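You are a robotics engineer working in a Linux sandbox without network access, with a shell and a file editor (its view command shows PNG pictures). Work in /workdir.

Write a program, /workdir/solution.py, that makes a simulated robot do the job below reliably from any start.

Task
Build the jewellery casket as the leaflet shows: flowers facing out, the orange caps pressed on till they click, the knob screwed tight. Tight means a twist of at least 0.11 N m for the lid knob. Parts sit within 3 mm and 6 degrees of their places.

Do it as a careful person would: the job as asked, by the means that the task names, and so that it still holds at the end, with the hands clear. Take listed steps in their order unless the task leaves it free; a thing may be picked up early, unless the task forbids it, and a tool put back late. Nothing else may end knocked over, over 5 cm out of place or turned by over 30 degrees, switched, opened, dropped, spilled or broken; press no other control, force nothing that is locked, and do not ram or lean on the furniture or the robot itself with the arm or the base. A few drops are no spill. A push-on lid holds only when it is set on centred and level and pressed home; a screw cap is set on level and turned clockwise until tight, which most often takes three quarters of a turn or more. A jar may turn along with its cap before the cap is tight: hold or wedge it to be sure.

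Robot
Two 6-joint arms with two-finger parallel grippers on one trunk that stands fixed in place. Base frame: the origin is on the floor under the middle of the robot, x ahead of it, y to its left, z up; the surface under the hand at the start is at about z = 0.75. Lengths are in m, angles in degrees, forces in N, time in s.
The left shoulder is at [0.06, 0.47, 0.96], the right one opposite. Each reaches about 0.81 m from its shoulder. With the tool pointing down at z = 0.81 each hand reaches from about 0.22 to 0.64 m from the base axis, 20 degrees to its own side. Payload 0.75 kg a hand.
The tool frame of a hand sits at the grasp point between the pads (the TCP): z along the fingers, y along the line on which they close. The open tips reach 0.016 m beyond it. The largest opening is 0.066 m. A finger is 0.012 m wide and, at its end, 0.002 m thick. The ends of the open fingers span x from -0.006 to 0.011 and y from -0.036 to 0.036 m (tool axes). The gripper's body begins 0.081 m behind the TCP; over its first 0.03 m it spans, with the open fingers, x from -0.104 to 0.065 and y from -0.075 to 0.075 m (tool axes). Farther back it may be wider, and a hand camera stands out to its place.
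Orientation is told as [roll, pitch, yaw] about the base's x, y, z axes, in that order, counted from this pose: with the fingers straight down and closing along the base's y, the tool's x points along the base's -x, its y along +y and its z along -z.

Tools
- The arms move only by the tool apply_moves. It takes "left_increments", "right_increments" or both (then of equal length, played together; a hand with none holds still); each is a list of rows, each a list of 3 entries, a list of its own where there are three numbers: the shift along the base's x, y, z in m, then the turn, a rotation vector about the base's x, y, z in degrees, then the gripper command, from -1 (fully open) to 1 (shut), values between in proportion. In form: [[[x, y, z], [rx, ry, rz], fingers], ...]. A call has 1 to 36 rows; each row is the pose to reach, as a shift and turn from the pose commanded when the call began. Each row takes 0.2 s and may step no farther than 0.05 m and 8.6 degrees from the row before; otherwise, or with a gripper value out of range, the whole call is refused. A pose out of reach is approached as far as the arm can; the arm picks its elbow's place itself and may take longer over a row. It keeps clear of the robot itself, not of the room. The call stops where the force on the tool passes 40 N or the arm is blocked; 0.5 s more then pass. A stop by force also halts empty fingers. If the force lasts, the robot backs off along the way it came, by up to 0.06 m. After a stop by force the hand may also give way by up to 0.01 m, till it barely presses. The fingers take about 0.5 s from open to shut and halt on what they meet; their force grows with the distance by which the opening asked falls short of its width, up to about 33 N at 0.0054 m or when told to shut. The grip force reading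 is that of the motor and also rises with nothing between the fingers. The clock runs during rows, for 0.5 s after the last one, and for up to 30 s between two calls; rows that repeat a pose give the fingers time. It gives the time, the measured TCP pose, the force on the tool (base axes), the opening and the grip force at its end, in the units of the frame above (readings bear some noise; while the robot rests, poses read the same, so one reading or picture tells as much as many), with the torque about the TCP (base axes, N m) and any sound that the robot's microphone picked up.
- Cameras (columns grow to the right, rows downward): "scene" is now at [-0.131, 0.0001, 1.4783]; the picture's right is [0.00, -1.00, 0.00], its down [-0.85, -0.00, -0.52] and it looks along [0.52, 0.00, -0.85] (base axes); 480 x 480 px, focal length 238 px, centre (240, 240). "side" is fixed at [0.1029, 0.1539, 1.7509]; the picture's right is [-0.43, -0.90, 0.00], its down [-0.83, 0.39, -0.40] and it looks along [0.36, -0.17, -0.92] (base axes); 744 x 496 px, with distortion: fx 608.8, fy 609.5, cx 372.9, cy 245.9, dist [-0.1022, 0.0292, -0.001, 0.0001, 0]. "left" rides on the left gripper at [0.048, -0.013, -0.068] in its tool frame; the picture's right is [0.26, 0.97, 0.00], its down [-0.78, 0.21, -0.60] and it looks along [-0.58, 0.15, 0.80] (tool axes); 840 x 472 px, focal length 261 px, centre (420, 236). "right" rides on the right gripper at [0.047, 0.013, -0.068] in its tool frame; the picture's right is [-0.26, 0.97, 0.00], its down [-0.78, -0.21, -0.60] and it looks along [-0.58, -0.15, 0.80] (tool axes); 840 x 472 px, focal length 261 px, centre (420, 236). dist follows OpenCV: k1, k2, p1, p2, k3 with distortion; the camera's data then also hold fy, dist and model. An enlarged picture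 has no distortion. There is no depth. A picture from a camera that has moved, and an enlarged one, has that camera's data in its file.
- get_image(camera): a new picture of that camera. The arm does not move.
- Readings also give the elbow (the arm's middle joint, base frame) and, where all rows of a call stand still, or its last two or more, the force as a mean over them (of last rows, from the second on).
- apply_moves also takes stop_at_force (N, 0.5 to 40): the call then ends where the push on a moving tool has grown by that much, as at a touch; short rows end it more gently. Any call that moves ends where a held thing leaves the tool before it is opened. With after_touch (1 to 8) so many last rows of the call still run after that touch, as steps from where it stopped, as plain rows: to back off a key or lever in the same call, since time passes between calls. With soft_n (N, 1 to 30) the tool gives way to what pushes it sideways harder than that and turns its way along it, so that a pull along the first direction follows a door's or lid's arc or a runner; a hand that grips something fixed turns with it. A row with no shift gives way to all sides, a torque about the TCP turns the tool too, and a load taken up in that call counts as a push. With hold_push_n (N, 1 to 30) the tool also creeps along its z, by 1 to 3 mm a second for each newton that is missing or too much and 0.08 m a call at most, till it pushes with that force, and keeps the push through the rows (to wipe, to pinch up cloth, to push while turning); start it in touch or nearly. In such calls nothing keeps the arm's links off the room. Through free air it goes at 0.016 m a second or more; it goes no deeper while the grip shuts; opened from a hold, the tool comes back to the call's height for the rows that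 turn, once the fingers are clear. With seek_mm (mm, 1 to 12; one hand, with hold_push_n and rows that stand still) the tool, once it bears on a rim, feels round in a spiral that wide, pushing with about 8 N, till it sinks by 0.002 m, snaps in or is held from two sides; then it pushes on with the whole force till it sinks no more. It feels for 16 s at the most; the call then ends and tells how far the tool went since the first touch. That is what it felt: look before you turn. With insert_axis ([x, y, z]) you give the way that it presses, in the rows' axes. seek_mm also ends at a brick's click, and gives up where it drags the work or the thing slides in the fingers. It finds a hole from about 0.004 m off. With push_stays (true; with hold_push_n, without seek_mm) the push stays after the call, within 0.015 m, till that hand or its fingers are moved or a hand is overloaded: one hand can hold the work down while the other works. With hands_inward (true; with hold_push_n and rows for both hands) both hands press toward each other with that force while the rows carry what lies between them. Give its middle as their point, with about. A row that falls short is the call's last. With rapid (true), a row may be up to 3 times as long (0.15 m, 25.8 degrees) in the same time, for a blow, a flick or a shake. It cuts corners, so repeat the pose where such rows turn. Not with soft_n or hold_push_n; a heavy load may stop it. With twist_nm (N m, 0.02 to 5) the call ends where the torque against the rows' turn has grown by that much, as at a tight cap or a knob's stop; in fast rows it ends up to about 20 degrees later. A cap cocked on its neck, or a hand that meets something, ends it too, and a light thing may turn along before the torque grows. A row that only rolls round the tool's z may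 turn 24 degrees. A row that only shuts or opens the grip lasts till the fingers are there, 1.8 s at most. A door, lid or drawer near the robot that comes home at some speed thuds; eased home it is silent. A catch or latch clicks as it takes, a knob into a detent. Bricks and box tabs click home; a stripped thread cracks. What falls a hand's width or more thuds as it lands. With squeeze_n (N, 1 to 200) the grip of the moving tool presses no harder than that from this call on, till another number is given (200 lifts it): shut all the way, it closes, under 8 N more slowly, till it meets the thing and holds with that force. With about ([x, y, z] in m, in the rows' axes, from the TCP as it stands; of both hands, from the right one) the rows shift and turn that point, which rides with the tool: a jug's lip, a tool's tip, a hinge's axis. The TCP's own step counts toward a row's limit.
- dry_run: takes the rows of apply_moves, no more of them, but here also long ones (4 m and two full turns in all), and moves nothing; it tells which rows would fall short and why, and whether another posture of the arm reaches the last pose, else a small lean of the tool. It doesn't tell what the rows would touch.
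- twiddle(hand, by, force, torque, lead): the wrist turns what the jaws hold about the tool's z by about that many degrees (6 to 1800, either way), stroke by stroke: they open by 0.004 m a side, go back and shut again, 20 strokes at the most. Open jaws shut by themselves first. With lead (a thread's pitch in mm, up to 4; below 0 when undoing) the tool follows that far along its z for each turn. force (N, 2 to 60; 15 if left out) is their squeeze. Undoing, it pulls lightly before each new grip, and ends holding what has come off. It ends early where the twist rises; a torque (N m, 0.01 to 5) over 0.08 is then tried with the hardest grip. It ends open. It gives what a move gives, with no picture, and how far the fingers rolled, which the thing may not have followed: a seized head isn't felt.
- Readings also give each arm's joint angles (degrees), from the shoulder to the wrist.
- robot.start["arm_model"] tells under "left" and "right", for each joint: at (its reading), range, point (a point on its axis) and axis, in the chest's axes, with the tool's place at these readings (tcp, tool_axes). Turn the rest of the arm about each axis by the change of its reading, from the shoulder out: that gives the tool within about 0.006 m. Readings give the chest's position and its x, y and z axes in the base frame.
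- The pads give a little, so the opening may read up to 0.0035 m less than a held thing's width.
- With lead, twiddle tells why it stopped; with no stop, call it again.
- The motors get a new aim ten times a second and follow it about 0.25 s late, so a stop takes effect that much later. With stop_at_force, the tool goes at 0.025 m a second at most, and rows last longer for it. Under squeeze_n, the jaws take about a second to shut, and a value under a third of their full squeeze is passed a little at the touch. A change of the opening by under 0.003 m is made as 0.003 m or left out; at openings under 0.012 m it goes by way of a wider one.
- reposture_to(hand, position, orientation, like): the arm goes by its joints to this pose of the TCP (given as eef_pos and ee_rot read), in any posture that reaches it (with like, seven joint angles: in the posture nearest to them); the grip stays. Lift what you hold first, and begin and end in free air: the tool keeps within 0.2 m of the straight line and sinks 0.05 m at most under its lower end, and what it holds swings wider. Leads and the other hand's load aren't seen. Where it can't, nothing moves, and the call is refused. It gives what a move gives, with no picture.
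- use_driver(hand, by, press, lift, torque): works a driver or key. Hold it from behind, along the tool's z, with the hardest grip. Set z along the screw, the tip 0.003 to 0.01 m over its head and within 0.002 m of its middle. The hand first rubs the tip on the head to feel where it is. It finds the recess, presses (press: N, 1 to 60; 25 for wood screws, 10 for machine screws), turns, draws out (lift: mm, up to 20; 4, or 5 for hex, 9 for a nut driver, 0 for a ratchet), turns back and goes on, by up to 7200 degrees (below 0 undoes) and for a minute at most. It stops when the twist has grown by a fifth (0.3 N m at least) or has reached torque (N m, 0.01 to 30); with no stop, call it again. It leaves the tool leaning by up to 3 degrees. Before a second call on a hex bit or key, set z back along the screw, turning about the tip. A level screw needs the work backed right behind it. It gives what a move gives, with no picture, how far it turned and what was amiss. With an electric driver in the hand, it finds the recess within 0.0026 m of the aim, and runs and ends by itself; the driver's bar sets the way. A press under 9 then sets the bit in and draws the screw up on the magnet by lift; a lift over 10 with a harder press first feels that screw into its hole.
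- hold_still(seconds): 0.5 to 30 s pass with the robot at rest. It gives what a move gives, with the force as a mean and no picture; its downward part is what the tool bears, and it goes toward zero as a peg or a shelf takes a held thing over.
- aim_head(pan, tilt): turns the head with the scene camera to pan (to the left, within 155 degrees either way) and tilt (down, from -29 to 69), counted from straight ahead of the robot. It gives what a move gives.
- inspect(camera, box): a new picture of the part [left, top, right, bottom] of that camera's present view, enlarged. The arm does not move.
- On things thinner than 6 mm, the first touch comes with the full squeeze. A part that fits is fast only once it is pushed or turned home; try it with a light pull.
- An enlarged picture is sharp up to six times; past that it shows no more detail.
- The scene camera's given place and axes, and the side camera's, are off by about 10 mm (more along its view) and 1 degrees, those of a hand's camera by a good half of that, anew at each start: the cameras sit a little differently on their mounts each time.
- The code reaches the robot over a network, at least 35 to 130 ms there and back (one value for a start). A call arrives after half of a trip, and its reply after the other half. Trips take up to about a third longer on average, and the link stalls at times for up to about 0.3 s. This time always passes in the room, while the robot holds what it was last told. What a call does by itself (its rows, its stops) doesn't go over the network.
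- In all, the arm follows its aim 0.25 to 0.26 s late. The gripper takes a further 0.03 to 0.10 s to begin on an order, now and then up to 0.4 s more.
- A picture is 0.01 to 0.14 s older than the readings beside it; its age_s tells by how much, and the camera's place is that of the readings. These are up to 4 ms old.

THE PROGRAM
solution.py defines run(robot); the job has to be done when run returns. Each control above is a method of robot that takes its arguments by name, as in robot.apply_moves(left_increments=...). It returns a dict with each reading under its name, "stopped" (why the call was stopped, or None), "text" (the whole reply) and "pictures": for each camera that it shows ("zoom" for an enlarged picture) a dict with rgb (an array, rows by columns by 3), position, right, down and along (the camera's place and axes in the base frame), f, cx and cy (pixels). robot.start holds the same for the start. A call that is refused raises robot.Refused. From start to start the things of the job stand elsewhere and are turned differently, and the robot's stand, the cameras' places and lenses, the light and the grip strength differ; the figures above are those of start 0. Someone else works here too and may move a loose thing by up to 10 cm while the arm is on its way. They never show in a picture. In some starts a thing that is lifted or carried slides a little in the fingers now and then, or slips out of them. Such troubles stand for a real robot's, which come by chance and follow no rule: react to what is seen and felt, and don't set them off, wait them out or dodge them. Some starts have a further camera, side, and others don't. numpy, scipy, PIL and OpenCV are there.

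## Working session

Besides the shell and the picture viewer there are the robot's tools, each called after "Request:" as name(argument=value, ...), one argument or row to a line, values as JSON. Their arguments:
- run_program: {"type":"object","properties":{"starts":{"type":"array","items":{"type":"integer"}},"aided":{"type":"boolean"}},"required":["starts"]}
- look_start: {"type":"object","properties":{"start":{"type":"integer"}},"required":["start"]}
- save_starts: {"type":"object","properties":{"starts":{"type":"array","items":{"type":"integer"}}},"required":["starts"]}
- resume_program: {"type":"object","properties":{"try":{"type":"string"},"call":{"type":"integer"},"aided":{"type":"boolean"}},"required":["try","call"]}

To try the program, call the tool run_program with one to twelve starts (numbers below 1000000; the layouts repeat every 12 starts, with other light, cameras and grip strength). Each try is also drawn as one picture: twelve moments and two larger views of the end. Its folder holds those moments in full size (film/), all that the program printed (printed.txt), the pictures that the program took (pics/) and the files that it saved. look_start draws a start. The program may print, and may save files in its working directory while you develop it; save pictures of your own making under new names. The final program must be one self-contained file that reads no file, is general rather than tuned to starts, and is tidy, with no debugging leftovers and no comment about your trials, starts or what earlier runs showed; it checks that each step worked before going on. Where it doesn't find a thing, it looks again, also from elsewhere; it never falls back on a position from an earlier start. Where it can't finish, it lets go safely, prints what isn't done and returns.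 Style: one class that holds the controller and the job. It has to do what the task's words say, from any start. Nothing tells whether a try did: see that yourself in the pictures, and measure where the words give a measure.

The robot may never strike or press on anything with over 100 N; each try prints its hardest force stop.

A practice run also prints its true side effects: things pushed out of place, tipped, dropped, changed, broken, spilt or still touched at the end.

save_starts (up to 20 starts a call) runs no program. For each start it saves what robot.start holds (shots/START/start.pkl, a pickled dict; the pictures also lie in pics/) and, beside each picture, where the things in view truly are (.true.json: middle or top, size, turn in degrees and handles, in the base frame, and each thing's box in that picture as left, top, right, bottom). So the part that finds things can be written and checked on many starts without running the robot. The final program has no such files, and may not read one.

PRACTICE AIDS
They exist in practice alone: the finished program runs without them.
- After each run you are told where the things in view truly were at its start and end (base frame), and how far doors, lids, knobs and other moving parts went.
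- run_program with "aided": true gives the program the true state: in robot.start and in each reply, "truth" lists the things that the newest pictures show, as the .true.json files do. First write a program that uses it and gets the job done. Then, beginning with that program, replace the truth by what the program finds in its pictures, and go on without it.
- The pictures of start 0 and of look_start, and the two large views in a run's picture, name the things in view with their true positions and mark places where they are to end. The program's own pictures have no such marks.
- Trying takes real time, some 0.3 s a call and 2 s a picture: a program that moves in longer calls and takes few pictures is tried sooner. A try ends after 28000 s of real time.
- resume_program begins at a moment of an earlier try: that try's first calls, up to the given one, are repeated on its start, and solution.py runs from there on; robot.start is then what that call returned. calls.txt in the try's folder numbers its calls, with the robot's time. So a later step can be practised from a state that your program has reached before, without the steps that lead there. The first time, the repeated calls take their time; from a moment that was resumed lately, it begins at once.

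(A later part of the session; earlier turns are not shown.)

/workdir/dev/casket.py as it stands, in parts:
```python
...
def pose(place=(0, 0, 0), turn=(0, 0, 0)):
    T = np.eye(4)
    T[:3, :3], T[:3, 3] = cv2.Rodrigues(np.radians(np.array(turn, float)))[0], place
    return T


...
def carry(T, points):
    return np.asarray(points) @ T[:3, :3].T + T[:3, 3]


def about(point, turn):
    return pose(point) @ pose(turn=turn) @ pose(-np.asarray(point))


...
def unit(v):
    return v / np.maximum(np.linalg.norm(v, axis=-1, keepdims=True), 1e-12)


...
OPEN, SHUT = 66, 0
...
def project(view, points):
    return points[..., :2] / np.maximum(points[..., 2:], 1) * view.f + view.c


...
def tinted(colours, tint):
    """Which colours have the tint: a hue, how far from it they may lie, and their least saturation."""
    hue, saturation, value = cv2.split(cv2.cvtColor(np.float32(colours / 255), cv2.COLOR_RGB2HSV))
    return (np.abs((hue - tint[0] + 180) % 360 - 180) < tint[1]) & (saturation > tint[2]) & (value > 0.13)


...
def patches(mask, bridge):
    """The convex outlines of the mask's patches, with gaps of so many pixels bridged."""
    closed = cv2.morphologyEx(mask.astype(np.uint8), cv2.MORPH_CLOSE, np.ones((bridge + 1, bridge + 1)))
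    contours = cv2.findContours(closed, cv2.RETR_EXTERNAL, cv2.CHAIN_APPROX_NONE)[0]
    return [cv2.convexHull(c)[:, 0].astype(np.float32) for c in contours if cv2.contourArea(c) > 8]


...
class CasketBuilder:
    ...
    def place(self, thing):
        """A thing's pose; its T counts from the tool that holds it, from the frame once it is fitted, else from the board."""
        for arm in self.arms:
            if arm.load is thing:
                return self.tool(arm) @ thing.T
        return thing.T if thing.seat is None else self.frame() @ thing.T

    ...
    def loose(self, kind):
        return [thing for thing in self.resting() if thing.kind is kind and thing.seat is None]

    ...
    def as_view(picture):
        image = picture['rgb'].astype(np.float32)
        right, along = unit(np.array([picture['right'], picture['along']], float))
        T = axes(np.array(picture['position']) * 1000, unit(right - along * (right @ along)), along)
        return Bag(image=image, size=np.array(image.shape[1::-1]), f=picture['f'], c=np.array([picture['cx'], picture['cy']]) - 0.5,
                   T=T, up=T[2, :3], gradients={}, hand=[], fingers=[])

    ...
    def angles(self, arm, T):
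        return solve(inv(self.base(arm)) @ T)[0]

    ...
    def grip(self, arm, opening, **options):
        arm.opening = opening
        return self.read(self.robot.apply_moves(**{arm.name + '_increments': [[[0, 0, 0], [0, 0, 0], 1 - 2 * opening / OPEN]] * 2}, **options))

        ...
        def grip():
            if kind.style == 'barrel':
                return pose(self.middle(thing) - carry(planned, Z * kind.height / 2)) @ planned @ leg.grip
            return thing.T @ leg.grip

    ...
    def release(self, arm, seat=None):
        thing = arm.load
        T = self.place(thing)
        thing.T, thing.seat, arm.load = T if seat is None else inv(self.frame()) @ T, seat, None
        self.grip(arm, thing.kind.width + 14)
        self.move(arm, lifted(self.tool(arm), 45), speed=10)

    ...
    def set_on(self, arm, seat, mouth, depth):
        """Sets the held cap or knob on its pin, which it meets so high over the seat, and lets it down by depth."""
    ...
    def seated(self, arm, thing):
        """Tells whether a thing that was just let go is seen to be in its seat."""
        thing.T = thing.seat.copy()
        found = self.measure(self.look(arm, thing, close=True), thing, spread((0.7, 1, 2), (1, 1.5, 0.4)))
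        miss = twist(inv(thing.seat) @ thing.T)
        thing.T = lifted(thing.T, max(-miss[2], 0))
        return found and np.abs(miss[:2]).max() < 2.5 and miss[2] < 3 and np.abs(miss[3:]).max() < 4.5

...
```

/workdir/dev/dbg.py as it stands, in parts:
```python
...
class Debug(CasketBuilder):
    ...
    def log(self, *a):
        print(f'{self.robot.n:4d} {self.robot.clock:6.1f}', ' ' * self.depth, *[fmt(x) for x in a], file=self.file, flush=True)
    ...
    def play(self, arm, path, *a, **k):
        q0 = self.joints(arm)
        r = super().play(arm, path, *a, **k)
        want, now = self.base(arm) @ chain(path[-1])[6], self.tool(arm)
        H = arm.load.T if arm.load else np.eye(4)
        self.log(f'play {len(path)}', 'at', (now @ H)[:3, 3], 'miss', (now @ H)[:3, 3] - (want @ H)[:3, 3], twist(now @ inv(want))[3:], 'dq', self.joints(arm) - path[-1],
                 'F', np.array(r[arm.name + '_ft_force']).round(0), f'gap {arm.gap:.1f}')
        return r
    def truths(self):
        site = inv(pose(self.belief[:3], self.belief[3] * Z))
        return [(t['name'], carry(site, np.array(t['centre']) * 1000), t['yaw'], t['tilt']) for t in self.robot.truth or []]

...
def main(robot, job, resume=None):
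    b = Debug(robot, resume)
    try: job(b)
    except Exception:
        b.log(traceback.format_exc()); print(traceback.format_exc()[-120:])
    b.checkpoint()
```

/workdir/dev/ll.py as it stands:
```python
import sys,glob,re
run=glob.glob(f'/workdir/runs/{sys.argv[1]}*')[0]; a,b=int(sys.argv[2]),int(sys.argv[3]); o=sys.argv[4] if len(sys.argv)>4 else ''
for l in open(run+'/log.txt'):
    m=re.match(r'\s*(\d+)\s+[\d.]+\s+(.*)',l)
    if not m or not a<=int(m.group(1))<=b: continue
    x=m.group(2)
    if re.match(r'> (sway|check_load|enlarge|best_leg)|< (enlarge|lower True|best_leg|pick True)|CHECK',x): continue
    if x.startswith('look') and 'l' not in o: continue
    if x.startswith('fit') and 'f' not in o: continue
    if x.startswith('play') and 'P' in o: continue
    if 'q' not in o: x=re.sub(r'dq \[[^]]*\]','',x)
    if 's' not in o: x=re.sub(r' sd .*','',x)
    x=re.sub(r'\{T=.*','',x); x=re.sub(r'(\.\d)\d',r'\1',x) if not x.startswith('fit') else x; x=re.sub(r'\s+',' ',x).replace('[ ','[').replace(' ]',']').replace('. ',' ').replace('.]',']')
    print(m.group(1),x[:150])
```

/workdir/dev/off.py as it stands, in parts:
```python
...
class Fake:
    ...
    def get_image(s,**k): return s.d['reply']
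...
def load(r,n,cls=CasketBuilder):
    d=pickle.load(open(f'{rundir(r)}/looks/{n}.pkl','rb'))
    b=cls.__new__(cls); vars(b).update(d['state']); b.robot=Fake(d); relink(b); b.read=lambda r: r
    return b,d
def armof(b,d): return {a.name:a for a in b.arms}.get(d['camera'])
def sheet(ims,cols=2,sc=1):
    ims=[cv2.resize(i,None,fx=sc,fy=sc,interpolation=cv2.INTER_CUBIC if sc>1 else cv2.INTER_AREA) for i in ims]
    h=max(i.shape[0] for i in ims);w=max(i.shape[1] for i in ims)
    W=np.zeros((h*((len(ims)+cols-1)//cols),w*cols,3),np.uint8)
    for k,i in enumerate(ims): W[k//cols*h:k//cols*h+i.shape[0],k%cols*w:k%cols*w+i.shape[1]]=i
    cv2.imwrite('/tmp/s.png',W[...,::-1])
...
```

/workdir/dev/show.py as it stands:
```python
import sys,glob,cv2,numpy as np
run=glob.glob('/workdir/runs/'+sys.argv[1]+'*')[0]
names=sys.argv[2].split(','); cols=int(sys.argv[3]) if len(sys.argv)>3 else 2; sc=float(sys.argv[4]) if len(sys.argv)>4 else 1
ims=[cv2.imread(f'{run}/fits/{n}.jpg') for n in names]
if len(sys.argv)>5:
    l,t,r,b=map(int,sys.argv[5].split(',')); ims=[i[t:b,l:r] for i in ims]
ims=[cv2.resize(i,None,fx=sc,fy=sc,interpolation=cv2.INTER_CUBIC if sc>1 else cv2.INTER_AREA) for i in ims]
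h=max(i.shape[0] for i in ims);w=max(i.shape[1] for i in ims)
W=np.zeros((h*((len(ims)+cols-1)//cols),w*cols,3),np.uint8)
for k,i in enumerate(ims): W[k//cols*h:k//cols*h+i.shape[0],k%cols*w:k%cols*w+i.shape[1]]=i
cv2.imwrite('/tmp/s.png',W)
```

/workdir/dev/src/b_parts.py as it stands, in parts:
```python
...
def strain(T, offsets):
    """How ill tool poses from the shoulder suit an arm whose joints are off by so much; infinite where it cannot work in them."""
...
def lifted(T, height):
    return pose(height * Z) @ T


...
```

```bash
cd /workdir/dev; python3 ll.py 013 578 600; python3 ll.py 013 617 725 | grep -v "> lower"
```

```text
579 play 60 at [47.3 76 87.4] miss [-1.3 0.2 -1.5] [-0.1 0.5 0.1] F [-2 1 2] gap 14.3
583 play 4 at [49.4 75.6 75] miss [0.7 0.0 0] [-0.3 0.4 0.2] F [0 -0 3] gap 14.3
586 > line_up left T[48.7 75.6 69 0 0 -73.8] [[0 0 0]] 1.5 0.7
587 play 2 at [48.3 75.6 71.9] miss [-0.3 -0.0 -0.5] [0.2 -0.0 -0.0] F [6 -2 -1] gap 14.3
588 play 2 at [49.5 74.7 72.0] miss [0.7 -0.8 0.8] [-0.2 -0.2 0.1] F [1 -0 2] gap 14.3
589 play 2 at [48.9 75.5 71.8] miss [0.1 -0.0 0.6] [-0.0 -0.0 0.0] F [-2 1 -1] gap 14.3
590 play 2 at [49.3 75.5 72.2] miss [0.5 -0.0 1.0] [0.0 -0.1 -0.0] F [3 -1 -1] gap 14.3
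591 play 2 at [49.2 75.5 72.2] miss [0.4 -0.0 0.8] [0.0 -0.1 -0.0] F [2 -1 0] gap 14.3
592 play 2 at [48.2 75.5 71.3] miss [-0.5 -0.1 -0.0] [-0.0 0.1 -0.0] F [-4 2 2] gap 14.3
593 play 4 at [49.1 75.5 64.3] miss [0.4 -0.0 0.3] [-0.1 0.0 -0.0] F [1 -0 2] gap 14.3
593 > press left [-4.3 -0.4 20.4] range(8, 35, 4)
594 play 4 at [49.3 75.9 63.8] miss [0.1 0.4 -0.5] [0.0 -0.1 -0.0] F [3 -0 6] gap 14.3
595 SOUND heard: snap
595 play 4 at [49.2 76.2 62.6] miss [0.0 0.6 -1.1] [0.2 -0.2 -0.1] F [0 -1 6] gap 14.3
596 play 4 at [49.5 75.2 63.8] miss [0.4 -0.3 1.1] [-0.1 -0.0 -0.2] F [-6 3 -2] gap 14.3
596 > release left T[50 75 61 0 0 -75]
598 play 6 at [52.1 84.6 127.2] miss [0.5 -0.1 -0.1] [0.0 0.0 -0.2] F [0 -1 -3] gap 30.4
598 > seated left cap
600 < seated True
600 > build
600 > survey
617 play 5 at [-135.6 -322.2 29.5] miss [-0.2 -0.3 0.8] [-0.3 0.2 0.1] F [4 3 -3] gap 14.3
617 > press_on right T[-50 75 61 -0 -0 -150]
617 > set_on right T[-50 75 61 -0 -0 -150] 8 4
619 play 39 at [-50.0 76.6 95.5] miss [1.3 3.0 6.5] [1.3 -0.6 -0.1] F [0 -1 2] gap 14.3
623 play 6 at [-50.5 73.8 75.2] miss [0.5 -0.2 0.2] [0.3 -0.0 -0.2] F [-6 -10 1] gap 14.3
626 > line_up right T[-51.4 74.2 69 -0 -0 -148.7] [[0 0 0]] 1.5 0.7
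627 play 2 at [-51.2 74.3 73.3] miss [0.2 0.0 0.3] [0.3 0.0 -0.1] F [-6 -11 1] gap 14.3
628 play 2 at [-50.9 74.3 70.8] miss [0.5 0.1 -1.0] [0.2 0.0 -0.0] F [0 -2 2] gap 14.3
629 play 4 at [-49.5 75.6 67.1] miss [1.9 1.3 3.1] [0.7 -0.6 -0.1] F [2 3 2] gap 14.3
630 play 3 at [-50.1 75.2 66.2] miss [1.3 0.9 2.2] [0.6 -0.1 -0.1] F [-2 -5 1] gap 14.3
631 play 3 at [-50.1 74.8 66.3] miss [1.3 0.5 2.3] [0.2 -0.0 -0.2] F [-6 -12 1] gap 14.3
632 play 3 at [-51.1 75.2 77.0] miss [0.3 1.0 2.0] [0.1 -0.1 -0.3] F [-1 -2 -4] gap 14.3
635 > line_up right T[-51.6 75.0 69 -0 -0 -148.8] [[0 0 0]] 1.5 0.7
636 play 3 at [-50.5 76.2 76.6] miss [1.0 1.1 2.6] [0.2 -0.3 -0.1] F [8 13 -2] gap 14.3
637 play 2 at [-51.9 74.4 72.3] miss [-0.2 -0.5 -1.1] [0.0 0.0 -0.0] F [5 10 0] gap 14.3
638 play 2 at [-51.3 75.4 72.4] miss [0.3 0.4 1] [0.1 -0.2 0.0] F [-4 -7 1] gap 14.3
639 play 2 at [-51.3 75.3 71.0] miss [0.3 0.2 -0.4] [0.0 -0.2 -0.0] F [-5 -10 1] gap 14.3
640 play 4 at [-49.9 75.6 67] miss [1.7 0.6 3] [0.8 -0.3 0.0] F [2 2 2] gap 14.3
641 play 3 at [-50.4 75.1 65.9] miss [1.2 0.0 1.9] [0.3 -0.2 -0.2] F [-3 -6 2] gap 14.3
641 > press right [-2.3 0.6 19.8] range(8, 35, 4)
642 play 4 at [-50.1 75.6 65.0] miss [0.2 0.5 -0.9] [0.4 -0.0 -0.1] F [4 6 5] gap 14.3
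643 play 4 at [-50.3 75.0 64.7] miss [0.0 -0.0 -0.3] [0.2 -0.0 -0.0] F [1 2 7] gap 14.3
644 SOUND heard: snap
644 play 4 at [-50.0 75.2 63.6] miss [0.3 0.0 -1.0] [0.1 -0.1 0.1] F [-3 -3 14] gap 14.3
645 play 4 at [-49.7 75.2 64.7] miss [0.7 0.1 1.0] [0.1 -0.0 -0] F [2 -0 -3] gap 14.3
645 > release right T[-50 75 61 -0 -0 -150]
647 play 6 at [-53.8 65.4 131.1] miss [-0.0 0.3 4.2] [0.1 -0.0 0.1] F [0 1 -3] gap 30.4
647 > seated right cap
649 < seated True
649 > survey
651 play 38 at [-203.4 -651.4 281.4] miss [0.2 0.4 0.9] [0.3 0.3 -0.0] F [4 -1 2] gap 30.4
651 > overview
654 < overview view
654 > sight view lid
654 < sight [T[-129.1 204.3 10 0 0 164.3]]
654 > sight view knob
654 < sight [T[-94.5 -186.9 0 0 0 0]]
654 > sight view cap
654 < sight []
654 > fit_part lid T[0 0 52 0 0 0]
654 > pick {thing=lid arm=left grip=T[4.5 0.8 26.1 15.2 -174.3 0.6] to=T[0.0 1.0 52 0 -0 0.7] drop=0 cost=0.1 seat=T[-0 -0 52 0 -0 -0]}
655 play 17 at [-126.0 202.7 83.4] miss [-0.5 -0.2 -0.4] [0 0.0 0.1] F [1 1 2] gap 66.0
655 > locate left lid
657 > sight view lid lid
657 < sight [T[-127.8 203.5 10 0 0 164.3]]
658 play 4 at [-123.7 203.9 59.0] miss [-0.7 0.9 -0.4] [0.4 0.0 0.0] F [-4 2 1] gap 39.1
661 play 3 at [-122.4 203.4 44.2] miss [0.4 0.3 0.7] [0.0 0.0 -0.0] F [0 -1 3] gap 29.1
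661 > settle left T[-122.9 203.1 35.5 -7.8 -175.2 -0.5] speed=4
662 play 4 at [-123 202.8 36.0] miss [-0.0 -0.3 0.5] [-0.2 0.0 -0.2] F [1 -0 3] gap 29.1
666 play 5 at [-129.5 203.1 37.8] miss [-1.4 -0.1 -0.3] [-0.1 0.2 -0.2] F [-0 -0 -6] gap 13.6
666 > lay_in left T[-0 -0 52 0 -0 -0]
667 play 20 at [-0.5 1.5 96.1] miss [-0.5 0.5 -0.8] [0.2 0.2 0.0] F [-7 7 -2] gap 13.6
669 > enter left T[-0 -0 52 0 -0 -0] T[0 0 9 0 0 0] 0.6 
670 play 7 at [0.8 1.8 67.9] miss [1.0 0.9 -0.1] [0.2 -0.1 -0.0] F [1 -1 1] gap 13.6
672 > line_up left T[-0.4 0.5 61 0 -0 0.2] [[0 0 0],[-40 -65 0],[-40 65 0],[40 -65 0],[40 65 0]] 2 0.6
673 play 2 at [0.5 0.9 65.5] miss [0.9 0.3 0.5] [0.0 -0.2 0.0] F [-2 2 2] gap 13.6
674 play 2 at [-0.9 0.7 63.2] miss [-0.5 0.2 -0.8] [-0 0.1 -0.2] F [-1 0 2] gap 13.6
675 play 2 at [0.1 -0.3 63.0] miss [0.5 -0.9 0.0] [-0.2 -0.2 0.0] F [2 -2 -1] gap 13.6
676 play 2 at [-0.2 0.5 64.0] miss [0.1 -0.0 1.0] [-0.0 -0.0 0.0] F [-4 4 -2] gap 13.6
677 play 2 at [-0.3 0.8 61.9] miss [0.0 0.2 -0.1] [-0.0 -0.1 0.0] F [1 -0 1] gap 13.6
678 play 2 at [-0.9 1.3 58.8] miss [-0.6 0.7 -1.0] [0.2 0.1 0.0] F [-4 3 0] gap 13.6
679 play 2 at [-0.0 0.6 55.6] miss [0.3 0.0 -1.2] [-0.1 -0.2 0.0] F [0 -0 2] gap 13.6
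680 play 2 at [-0.7 1.2 53.3] miss [-0.3 0.6 -0.3] [0.0 -0.0 0.0] F [-5 6 0] gap 13.6
683 play 2 at [-0.3 0.8 52.4] miss [0.1 0.2 0.7] [0.0 0.0 0.1] F [-6 6 2] gap 13.6
683 > release left T[-0 -0 52 0 -0 -0]
685 play 6 at [4.9 1.2 124.5] miss [0.5 0.0 1.4] [-0.0 -0.1 0.0] F [1 -0 -4] gap 28.8
685 > seated left lid
687 < seated True
687 > survey
688 play 26 at [-192.2 452.3 281.0] miss [0.2 0.2 0.1] [-0.0 0.0 0.0] F [4 1 1] gap 28.8
688 > overview
691 < overview view
691 > sight view lid
691 < sight []
691 > sight view knob
691 < sight [T[-95.9 -186.6 0 0 0 0]]
691 > sight view cap
691 < sight []
691 > fit_part knob T[0 0 69 0 0 0]
691 > pick {thing=knob arm=left grip=T[-0.4 0.8 22.9 81.0 140.3 -14.2] to=T[-0.2 1.0 69 -0 0 0.1] drop=0 cost=0.7 seat=T[-0 -0 69 -0 0 0]}
692 play 35 at [-96.7 -185.7 68.8] miss [-0.3 0.0 0.9] [0.1 -0.1 0.0] F [-4 8 2] gap 65.7
692 > locate left knob
694 > sight view knob knob
694 < sight [T[-88.0 -188.0 0 0 0 0]]
695 > orient view knob
695 < orient True
696 play 3 at [-89.9 -185.4 47.2] miss [-0.2 0.3 0.8] [-0.1 0.0 -0.1] F [-3 7 2] gap 49.6
699 play 3 at [-89.8 -185.4 30.7] miss [0.1 -0.3 0.2] [-0.1 -0.0 -0.1] F [0 -1 2] gap 39.7
699 > settle left T[-89.9 -185.1 22.4 81.0 140.3 -14.2] speed=4
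700 play 4 at [-88.9 -185.7 23.1] miss [1.0 -0.5 0.7] [-0.1 -0.2 -0.1] F [-1 2 2] gap 39.7
701 play 2 at [-89.2 -185.7 24.3] miss [0.7 -0.5 1.8] [-0.0 -0.1 -0.2] F [2 -5 -0] gap 39.7
702 play 2 at [-89.3 -185.5 22.8] miss [0.6 -0.3 0.4] [-0.1 -0.2 -0.2] F [3 -6 -1] gap 39.7
706 play 5 at [-88.4 -186 28.7] miss [0.5 -0.6 1.9] [0.0 -0.1 -0.0] F [-0 -0 -3] gap 23.9
706 > screw_on left T[-0 -0 69 -0 0 0]
706 > set_on left T[-0 -0 69 -0 0 0] 8 2
707 play 15 at [-0.0 1.9 96.0] miss [0.2 0.9 -0.9] [0.1 0 0.0] F [-2 2 1] gap 23.9
711 play 4 at [-0.2 1.1 83.7] miss [-0.0 0.1 0.7] [-0.0 -0.1 -0.2] F [1 -1 2] gap 23.9
714 > line_up left T[-0.1 1.0 77 -0 0 0.1] [[0 0 0]] 1.5 0.7
715 play 2 at [-0.4 0.2 80.5] miss [-0.3 -0.8 -0.1] [-0.2 0.1 -0.1] F [-2 3 1] gap 23.9
716 play 2 at [0.1 0.8 80.3] miss [0.2 -0.2 0.8] [-0.0 -0.0 0.1] F [3 -4 0] gap 23.9
717 play 2 at [-0.1 1.0 80.3] miss [0.0 0.0 0.9] [-0 -0.0 0.1] F [-1 1 -1] gap 23.9
718 play 2 at [-0.1 1 80.4] miss [-0.0 -0.0 1.0] [-0.0 0.0 0.1] F [-3 2 -2] gap 23.9
719 play 2 at [-0.0 1.0 80.1] miss [0.0 -0.0 0.6] [-0.0 -0.0 0.1] F [3 -3 0] gap 23.9
720 play 2 at [-0.1 1.0 79.1] miss [-0.0 0.0 -0.2] [0.1 0.0 -0.2] F [-5 3 -0] gap 23.9
721 play 4 at [0.0 0.9 76] miss [0.1 -0.0 2] [0.1 0.1 0.0] F [-1 0 5] gap 23.9
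721 > release left T[-0 -0 69 -0 0 0]
723 play 6 at [1.1 0.4 144.8] miss [0.5 -1.0 1.8] [-0.2 -0.1 0.0] F [0 0 -3] gap 39.7
723 > seated left knob
725 < seated False
725 Traceback (most recent call last):
```

```bash
cd /workdir/dev; python3 ll.py 013 691 706 f| cut -c1-90 | head -12; ls ../runs/013_start5/fits | grep "^72[0-9]\|^71" | tr '\n' ' '; python3 show.py 013 695_1,611_1,725_3,687_3 2 0.9
```

```text
691 fit1 share 0.69 n 772 d [-9.85 5.45 -6.68 0.87 0.3 -0.77]
691 < overview view
691 > sight view lid
691 < sight []
691 > sight view knob
691 < sight [T[-95.9 -186.6 0 0 0 0]]
691 > sight view cap
691 < sight []
691 > fit_part knob T[0 0 69 0 0 0]
691 > pick {thing=knob arm=left grip=T[-0.4 0.8 22.9 81.0 140.3 -14.2] to=T[-0.2 1.0 69 -0
692 play 35 at [-96.7 -185.7 68.8] miss [-0.3 0.0 0.9] [0.1 -0.1 0.0] F [-4 8 2] gap 65.7
692 > locate left knob
710_1.jpg 713_1.jpg 713_2.jpg 713_3.jpg 714_1.jpg 725_1.jpg 725_2.jpg 725_3.jpg 
```

View /tmp/s.png

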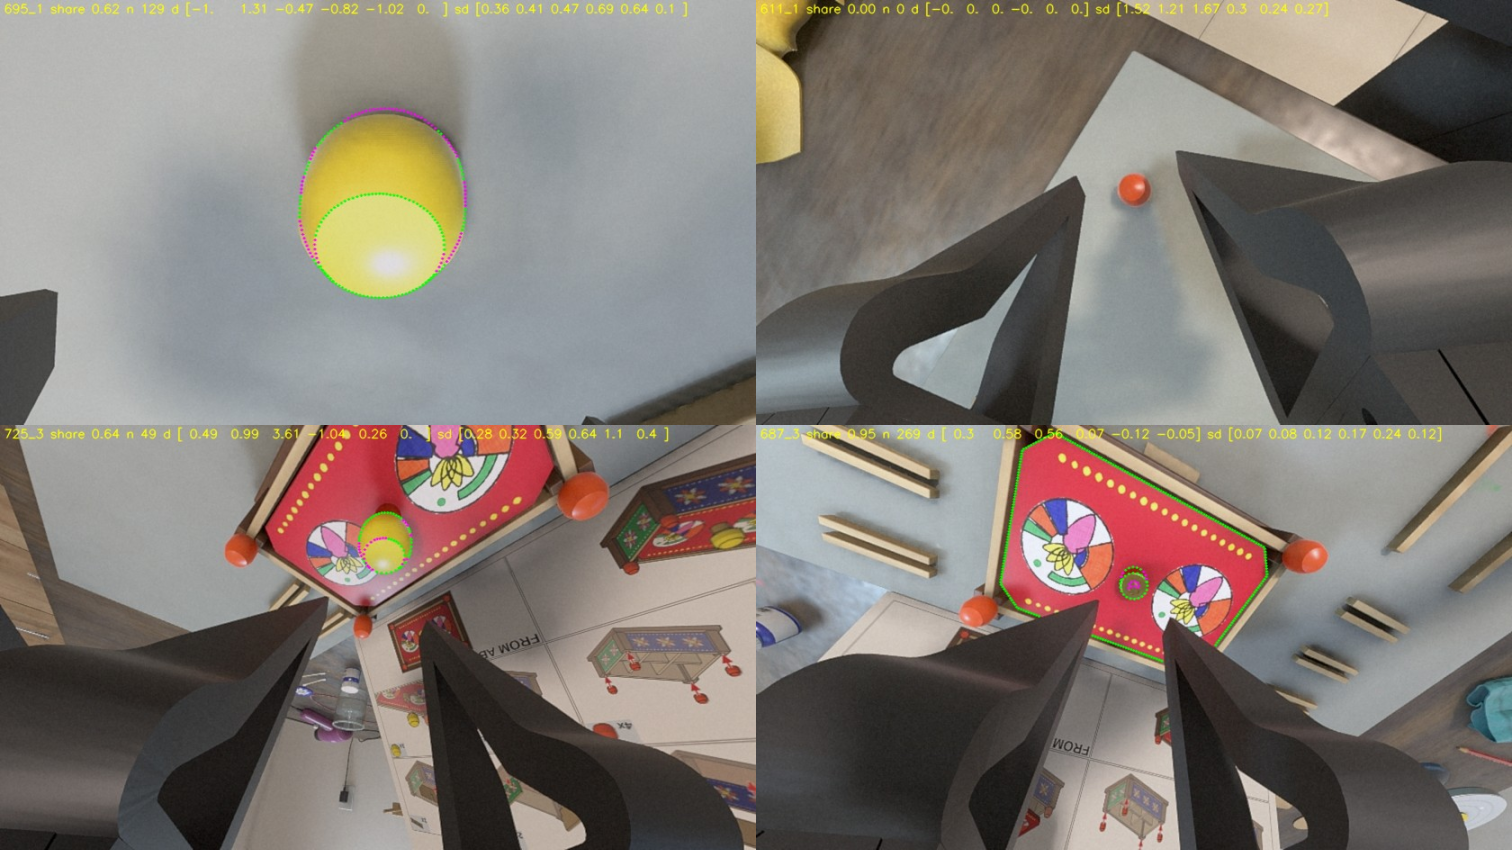

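```bash
cd /workdir/dev
cat > /workdir/solution.py <<'E'
import sys
sys.path.insert(0,'/workdir/dev')
from dbg import *
def note(b,r):
    t=[l for l in r['text'].split('\n') if not any(l.startswith(k) for k in ('clock','left_','right_','chest','head','left joints','stops so','truth'))]
    k=[x for x in r.get('truth') or [] if 'knob' in x['name']]
    b.log('NOTE','M',np.array(r['left_moment']),'F',np.array(r['left_ft_force']),'g',r['left_grasp_force'],' | '.join(t)[:300])
def truth(b):
    r=b.robot.get_image(camera='left')
    b.log('NOTE',[{k:v for k,v in x.items() if k not in('box','size','name')} for x in r.get('truth') or [] if 'knob' in x['name']])
def job(b):
    arm=b.arms[0]; thing=arm.load; seat=pose((0,0,69))
    b.set_on(arm,seat,8,2)
    truth(b)
    note(b,b.grip(arm,SHUT,squeeze_n=10))
    stops=0
    for stroke in range(14):
        tool=b.tool(arm); c=b.place(thing)[:3,3]
        A=np.arange(0,300,6); T=np.array([about(c,-Z*a)@tool for a in A]); ok=np.isfinite(b.strain(arm,T)); n=min(np.argmin(np.r_[ok,False]),31)
        b.log('NOTE stroke',stroke,'by',A[n-1],'z',c[2])
        for part in (T[1:n//2],T[n//2:n]):
            r=b.play(arm,[b.angles(arm,lifted(t,-1)) for t in part],free=False,twist_nm=0.1); note(b,r)
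            if r['stopped']: stops+=1; break
        truth(b)
        if stops>=2: break
        c=b.place(thing)[:3,3]; tool=b.tool(arm)
        b.grip(arm,36)
        A=np.arange(0,190,8); T=np.array([about(c,Z*a)@tool for a in A]); ok=np.isfinite(b.strain(arm,T)); n=np.argmin(np.r_[ok,False])-1
        b.play(arm,[b.angles(arm,t) for t in [*T[1:n],T[n-1]]])
        note(b,b.grip(arm,SHUT))
    for sq in (10,16,24,200):
        note(b,b.grip(arm,SHUT,squeeze_n=sq))
        for k in range(3):
            tool=b.tool(arm); c=b.place(thing)[:3,3]
            r=b.play(arm,[b.angles(arm,about(c,-Z*a)@tool) for a in (1.5,3,4.5,6)],free=False); note(b,r)
        truth(b)
    b.release(arm,seat); b.seated(arm,thing)
def run(robot): main(robot, job, ('013_start5',706))
E
head -3 /workdir/runs/013_start5/calls.txt; tail -2 /workdir/runs/013_start5/calls.txt
```

```text
1 2.5 s reposture_to
2 5.0 s reposture_to
3 6.2 s aim_head
724 990.6 s hold_still
725 990.7 s get_image
```

Request:
resume_program(
  try="013_start5",
  call=706,
  aided=true,
)

```text
start 5: the program ran to its end; ended at 1016 s after 42 calls; force stops 0; side effects: none; picture: runs/014_start5/film.png
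truly, at the start (base frame, m): long painted panel middle [0.506, 0.325, 0.783], turned -90.0 degrees; long painted panel middle [0.451, 0.325, 0.783], turned -90.0 degrees; short painted panel middle [0.506, -0.075, 0.783], turned -90.0 degrees; short painted panel middle [0.446, -0.075, 0.783], turned -90.0 degrees; long divider middle [0.396, 0.325, 0.779], turned -90.0 degrees; short divider middle [0.506, -0.2, 0.779], turned -90.0 degrees; short divider middle [0.446, -0.2, 0.779], turned -90.0 degrees; painted lid middle [0.308, 0.304, 0.78], turned -105.0 degrees; corner cap middle [0.301, -0.224, 0.767], turned 123.0 degrees; corner cap middle [0.398, -0.124, 0.767], turned 71.0 degrees; corner cap middle [0.334, 0.013, 0.767], turned -95.0 degrees; corner cap middle [0.357, -0.025, 0.767], turned 34.0 degrees; lid knob middle [0.348, -0.088, 0.769], turned -174.0 degrees; grey project board middle [0.391, 0.1, 0.759], turned -90.0 degrees; casket frame middle [0.436, 0.1, 0.792], turned -90.0 degrees; casket leaflet middle [0.64, 0.13, 0.874], turned -90.0 degrees
truly, at the end (base frame, m): long painted panel middle [0.486, 0.101, 0.793], turned 90.0 degrees; long painted panel middle [0.385, 0.101, 0.793], turned -90.0 degrees; short painted panel middle [0.436, 0.026, 0.793], turned 0.0 degrees; short painted panel middle [0.436, 0.176, 0.793], turned -180.0 degrees; long divider middle [0.436, 0.101, 0.789], turned 90.0 degrees; short divider middle [0.436, 0.127, 0.789], turned 0.0 degrees; short divider middle [0.436, 0.076, 0.789], turned 0.0 degrees; painted lid middle [0.436, 0.101, 0.823], turned -90.0 degrees; corner cap middle [0.385, 0.176, 0.829], turned -34.0 degrees; corner cap middle [0.485, 0.176, 0.829], turned 2.0 degrees; corner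 cap middle [0.486, 0.026, 0.829], turned 82.0 degrees; corner cap middle [0.386, 0.026, 0.829], turned 38.0 degrees; lid knob middle [0.436, 0.101, 0.843], turned 40.0 degrees; casket frame middle [0.436, 0.101, 0.792], turned -90.0 degrees; grey project board middle [0.391, 0.1, 0.759], turned -90.0 degrees; casket leaflet middle [0.64, 0.13, 0.874], turned -90.0 degrees
k.py", line 53, in _answer
Refused: row 1 steps farther than a row can; nothing moved
```

```bash
cd /workdir/dev; ls -l --time-style=full-iso ../runs/014_start5/cp | cut -c30-; sed 's/dq \[[^]]*\]//; s/  */ /g' ../runs/014_start5/log.txt | awk '$1>=718' | grep -v "look left\|fit[0-9]" | cut -c1-330
```

```text
34 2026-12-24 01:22:56.930952132 +0000 747.pkl
 718 984.0 play 4 at [ 1.45 0.8 76.2 ] miss [ 1.59 -0.1 2.2 ] [-0.12 -0.32 0.13] F [1. 0. 7.] gap 23.9
 719 985.2 play 3 at [ 1.5 0.57 76.12] miss [ 1.64 -0.33 2.12] [-0.31 -0.21 0.16] F [-2. 1. 6.] gap 23.9
 720 986.4 play 3 at [ 1.2 0.63 76.23] miss [ 1.34 -0.27 2.23] [-0.19 -0.24 -0.11] F [-2. 1. 4.] gap 23.9
 721 987.5 play 3 at [-0.09 0.35 84.11] miss [ 0.05 -0.55 1.11] [-0.19 0.12 -0.28] F [-0. -0. -4.] gap 23.9
 721 987.5 > check_load left
 723 988.6 > enlarge view [ 0.23 0.1 95.74] 31.20
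 724 988.6 < enlarge view
 724 988.6 > line_up left T[-0.07 0.71 77. 0. 0. 0.16] [[0. 0. 0.]] 1.50 0.70
 725 990.4 play 2 at [ 1.17 1.25 81.04] miss [ 1.24 0.54 -0.58] [ 0.16 -0.18 0.22] F [-1. 1. 1.] gap 23.9
 726 991.4 play 2 at [-0.02 0.62 80.83] miss [ 0.06 -0.09 1.06] [0.03 0.2 0.06] F [ 2. -1. -0.] gap 23.9
 727 992.3 play 2 at [ 0.16 0.63 80.8 ] miss [ 0.23 -0.08 1.13] [-0. 0.06 0.11] F [ 3. -1. 0.] gap 23.9
 728 993.3 play 2 at [ 0.16 0.73 80.8 ] miss [0.23 0.01 1.15] [-0. 0.06 0.11] F [ 2. -2. -0.] gap 23.9
 729 994.2 play 2 at [ 0.16 0.73 80.7 ] miss [0.23 0.01 1.05] [-0. 0.06 0.11] F [ 3. -2. -0.] gap 23.9
 730 995.2 play 2 at [ 0.16 0.82 80.7 ] miss [0.23 0.11 1.1 ] [-0.01 0.06 0.11] F [ 2. -2. -0.] gap 23.9
 731 996.2 play 2 at [ 0.16 0.92 80.7 ] miss [0.23 0.21 1.1 ] [-0.01 0.06 0.11] F [ 2. -2. 0.] gap 23.9
 732 997.5 play 4 at [ 1.54 0.29 76.02] miss [ 1.61 -0.42 2.02] [-0.23 -0.32 0.23] F [ 0. -0. 7.] gap 23.9
 733 998.7 play 3 at [ 1.46 0.1 76.04] miss [ 1.53 -0.61 2.04] [-0.35 -0.37 -0.18] F [-1. 0. 6.] gap 23.9
 734 999.9 play 3 at [ 1.09 0.11 76.06] miss [ 1.16 -0.6 2.06] [-0.31 -0.23 -0.12] F [-4. 3. 4.] gap 23.9
 735 1001.1 play 3 at [ 1.02 0.92 83.88] miss [1.09 0.21 0.88] [-0.01 -0.15 -0.13] F [-0. 0. -4.] gap 23.9
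 735 1001.1 > check_load left
 737 1002.1 > enlarge view [ 1.3 0.61 95.23] 31.20
 738 1002.1 < enlarge view
 738 1002.1 > line_up left T[ 0.2 0.41 77. 0. 0. 0.17] [[0. 0. 0.]] 1.50 0.70
 739 1003.8 play 2 at [ 0.03 0.6 80.97] miss [-0.17 0.19 -0.4 ] [-0.23 0.11 0.13] F [1. 0. 3.] gap 23.9
 740 1004.8 play 2 at [ 0.21 1.06 78.47] miss [ 0.01 0.66 -1.26] [0.09 0.19 0.16] F [-5. 5. -0.] gap 23.9
 741 1006.0 play 3 at [ 1.76 -0.04 75.99] miss [ 1.56 -0.44 1.99] [-0.28 -0.37 0.01] F [-0. -0. 8.] gap 23.9
 742 1006.0 NOTE [{'centre': [0.439, 0.099, 0.846], 'yaw': -171.0, 'tilt': 0, 'foot_top_z': [0.835, 0.857]}]
 743 1007.0 NOTE M [-0.07 -0.03 0.03] F [-1.8 1.4 5.4] g 10.60 
 743 1007.0 NOTE stroke 0 by 150 z 76.00
 744 1010.0 play 12 at [ 1.95 -1.96 77.4 ] miss [ 0.23 -1.7 2.4 ] [-0.33 0.03 0.3 ] F [-5. 5. 3.] gap 24.2
 744 1010.0 NOTE M [-0.03 0.01 0.04] F [-5.4 4.9 3. ] g 11.20 
 745 1014.3 play 13 at [ 1.36 -0.68 74.6 ] miss [-0.36 -0.41 -0.4 ] [-0.13 0.23 0.39] F [-9. 9. -1.] gap 24.2
 745 1014.3 NOTE M [-0.1 -0.08 0.05] F [-9.3 8.6 -0.6] g 11.10 
 746 1014.3 NOTE [{'centre': [0.436, 0.1, 0.843], 'yaw': 40.0, 'tilt': 1, 'foot_top_z': [0.832, 0.854]}]
 747 1015.7 REFUSED apply_moves row 1 steps farther than a row can; nothing moved
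 747 1015.7 Traceback (most recent call last):
 File "/workdir/dev/dbg.py", line 125, in main
 try: job(b)
 ~~~^^^
 File "solution.py", line 29, in job
 b.play(arm,[b.angles(arm,t) for t in [*T[1:n],T[n-1]]])
 ~~~~~~^^^^^^^^^^^^^^^^^^^^^^^^^^^^^^^^^^^^^^^^^^^^^^^^^
 File "/workdir/dev/dbg.py", line 97, in play
 r = super().play(arm, path, *a, **k)
 File "/workdir/dev/casket.py", line 848, in play
 reply = self.read(self.robot.apply_moves(**{arm.name + '_increments': rows}, **options))
 ~~~~~~~~~~~~~~~~~~~~~~^^^^^^^^^^^^^^^^^^^^^^^^^^^^^^^^^^^^^^^^^^^^^^^
 File "/workdir/dev/dbg.py", line 17, in call
 try: r = getattr(self._r, name)(**kw)
 ~~~~~~~~~~~~~~~~~~~~~~^^^^^^
 ~~~~~~~~~~~~^^
Refused: row 1 steps farther than a row can; nothing moved
 747 1015.7 CHECKPOINT 747
```

```bash
cd /workdir/dev; python3 ll.py 014 707 741 fsP | cut -c1-140; python3 show.py 014 738_1,737_3,710_1,709_3 2 0.9
```

```text
709 fit1 share 0.76 n 450 d [0.55 0.03 -0.37 0.01 -0.12 -0.01] sd [0.09 0.1 0.13 0.08 0.08 0.05]
709 fit2 share 0.65 n 52 d [0.01 -0.01 0.02 -0 -0.02 0.01] sd [0.09 0.11 0.11 0.08 0.08 0.07]
709 fit3 share 0.87 n 212 d [-0.04 -0.16 0.12 -0.11 0.11 -0.13] sd [0.08 0.08 0.1 0.14 0.26 0.14]
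710 fit1 share 0.55 n 138 d [-0.02 0.03 0.03 0.04 0.03 0.03] sd [0.46 0.5 0.32 0.58 0.63 1.49]
713 fit1 share 0.74 n 467 d [0.03 -0.04 -0.06 0.01 -0.03 -0.04] sd [0.09 0.09 0.1 0.07 0.07 0.05]
713 fit2 share 0.64 n 61 d [0 -0.09 0.01 0 -0.02 -0.01] sd [0.09 0.1 0.09 0.07 0.07 0.07]
713 fit3 share 0.90 n 221 d [0.09 0.06 -0.03 -0 0.09 -0.02] sd [0.08 0.08 0.09 0.14 0.25 0.14]
714 fit1 share 0.51 n 127 d [-0.04 0.06 0.07 -0.01 -0.09 0.03] sd [0.47 0.56 0.35 0.64 0.64 1.5]
714 > line_up left T[-0.1 0.9 77 0 0 0.1] [[0 0 0]] 1.5 0.7
723 fit1 share 0.73 n 449 d [-0.04 0.15 0.02 0.03 -0 0.02] sd [0.08 0.09 0.1 0.07 0.06 0.05]
723 fit2 share 0.64 n 58 d [-0.02 0.03 0.03 0.01 -0.01 0.01] sd [0.09 0.1 0.09 0.07 0.06 0.07]
723 fit3 share 0.87 n 216 d [0.09 -0.21 0.04 -0.04 -0.03 -0.04] sd [0.08 0.08 0.09 0.15 0.26 0.14]
724 fit1 share 0.54 n 133 d [-0.04 0.04 -0 0.08 0.1 0.01] sd [0.46 0.54 0.33 0.62 0.63 1.49]
724 > line_up left T[-0.0 0.7 77 0 0 0.1] [[0 0 0]] 1.5 0.7
737 fit1 share 0.73 n 452 d [-0.08 -0.11 -0.06 -0.01 -0.01 -0.02] sd [0.08 0.09 0.1 0.07 0.06 0.05]
737 fit2 share 0.64 n 58 d [-0 -0.04 0 -0 -0.01 0] sd [0.09 0.1 0.08 0.07 0.06 0.07]
737 fit3 share 0.89 n 221 d [0.26 -0.29 -0.09 -0.03 0.07 0] sd [0.08 0.08 0.09 0.14 0.26 0.14]
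738 fit1 share 0.55 n 136 d [-0.04 -0 0.01 -0.01 0.06 0.03] sd [0.46 0.53 0.32 0.61 0.63 1.49]
738 > line_up left T[0.2 0.4 77 0 0 0.1] [[0 0 0]] 1.5 0.7
```

View /tmp/s.png

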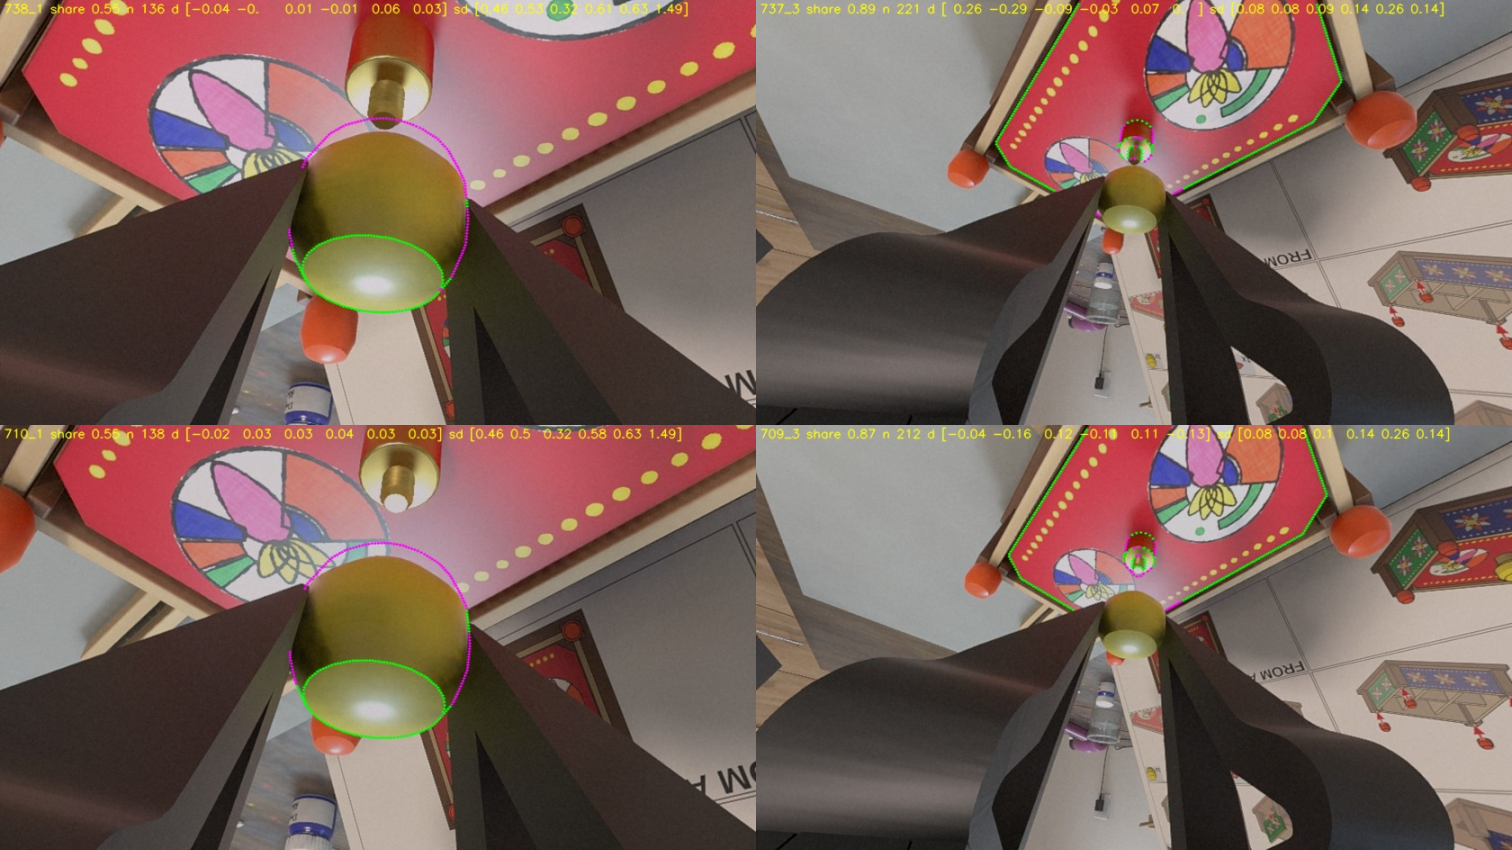

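```bash
cd /workdir/dev; cat > t16.py <<'E'
from off import *
from scipy.optimize import minimize
def view_at(run,n):
    b,d=load(run,n); arm=armof(b,d); v=b.as_view(list(d['reply']['pictures'].values())[0]); v.T=b.tool(arm)@arm.mount; v.up=inv(v.T)[:3,2]
    return b,arm,v
ims=[]
for run,n,name in (('013',695,'knob'),('013',608,'cap')):
    b,arm,v=view_at(run,n); kind=KINDS[name]
    t=min(b.loose(kind),key=lambda t:np.linalg.norm(t.T[:3,3]-v.T[:3,3]))
    print(name,'cam',v.T[:3,3],'thing',t.T[:3,3],v.f,[x for x in Debug.truths(b) if name in x[0]][:2])
    mask=tinted(v.image,kind.tint); hull=max(patches(mask,2),key=cv2.contourArea)
    ims.append((v.image.astype(np.uint8))[40:440,220:620])
    # silhouette: for each height, the largest circle about the axis that stays inside the hull
    ring=np.array([(np.cos(a),np.sin(a),0) for a in np.arange(48)*np.pi/24])
    def rmax(c,z):
        lo,hi=0,20
        for _ in range(12):
            r=(lo+hi)/2; uv=project(v,carry(inv(v.T),ring*r+[*c,z]))
            if min(cv2.pointPolygonTest(hull,(float(x),float(y)),True) for x,y in uv)>-0.5: lo=r
            else: hi=r
        return lo
    H=kind.height; zs=np.linspace(0,H,7)
    c=minimize(lambda c:-sum(rmax(c,z) for z in (0,H/2,H)),t.T[:2,3],method='Nelder-Mead',options=dict(initial_simplex=t.T[:2,3]+[[0,0],[1,0],[0,1]],xatol=.03,fatol=.03)).x
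    for dx in (-1,0,1):
        e=unit(c-v.T[:2,3]); print(c+dx*e,np.array([rmax(c+dx*e,z) for z in zs]),zs)
sheet(ims,2,1.8)
E
python3 t16.py
```

```text
knob cam [-142.88 -130.45  111.83] thing [ -88.03 -188.04    0.  ] 855.0 [('lid knob', array([ -86.91, -189.04,    9.03]), -174.0, 0)]
[ -88.25 -187.74] [10.14 11.65 12.54 12.86 12.53 10.56  7.4 ] [ 0.    3.67  7.33 11.   14.67 18.33 22.  ]
[ -87.56 -188.46] [11.13 12.16 12.92 13.05 12.08  9.92  6.4 ] [ 0.    3.67  7.33 11.   14.67 18.33 22.  ]
[ -86.87 -189.19] [11.67 12.65 13.16 13.19 11.57  8.94  5.4 ] [ 0.    3.67  7.33 11.   14.67 18.33 22.  ]Traceback (most recent call last):
  File "/workdir/dev/t16.py", line 10, in <module>
    print(name,'cam',v.T[:3,3],'thing',t.T[:3,3],v.f,[x for x in Debug.truths(b) if name in x[0]][:2])
                                                                 ~~~~~~~~~~~~^^^
  File "/workdir/dev/dbg.py", line 105, in truths
    return [(t['name'], carry(site, np.array(t['centre']) * 1000), t['yaw'], t['tilt']) for t in self.robot.truth or []]
                                                                   ~^^^^^^^
KeyError: 'yaw'
```

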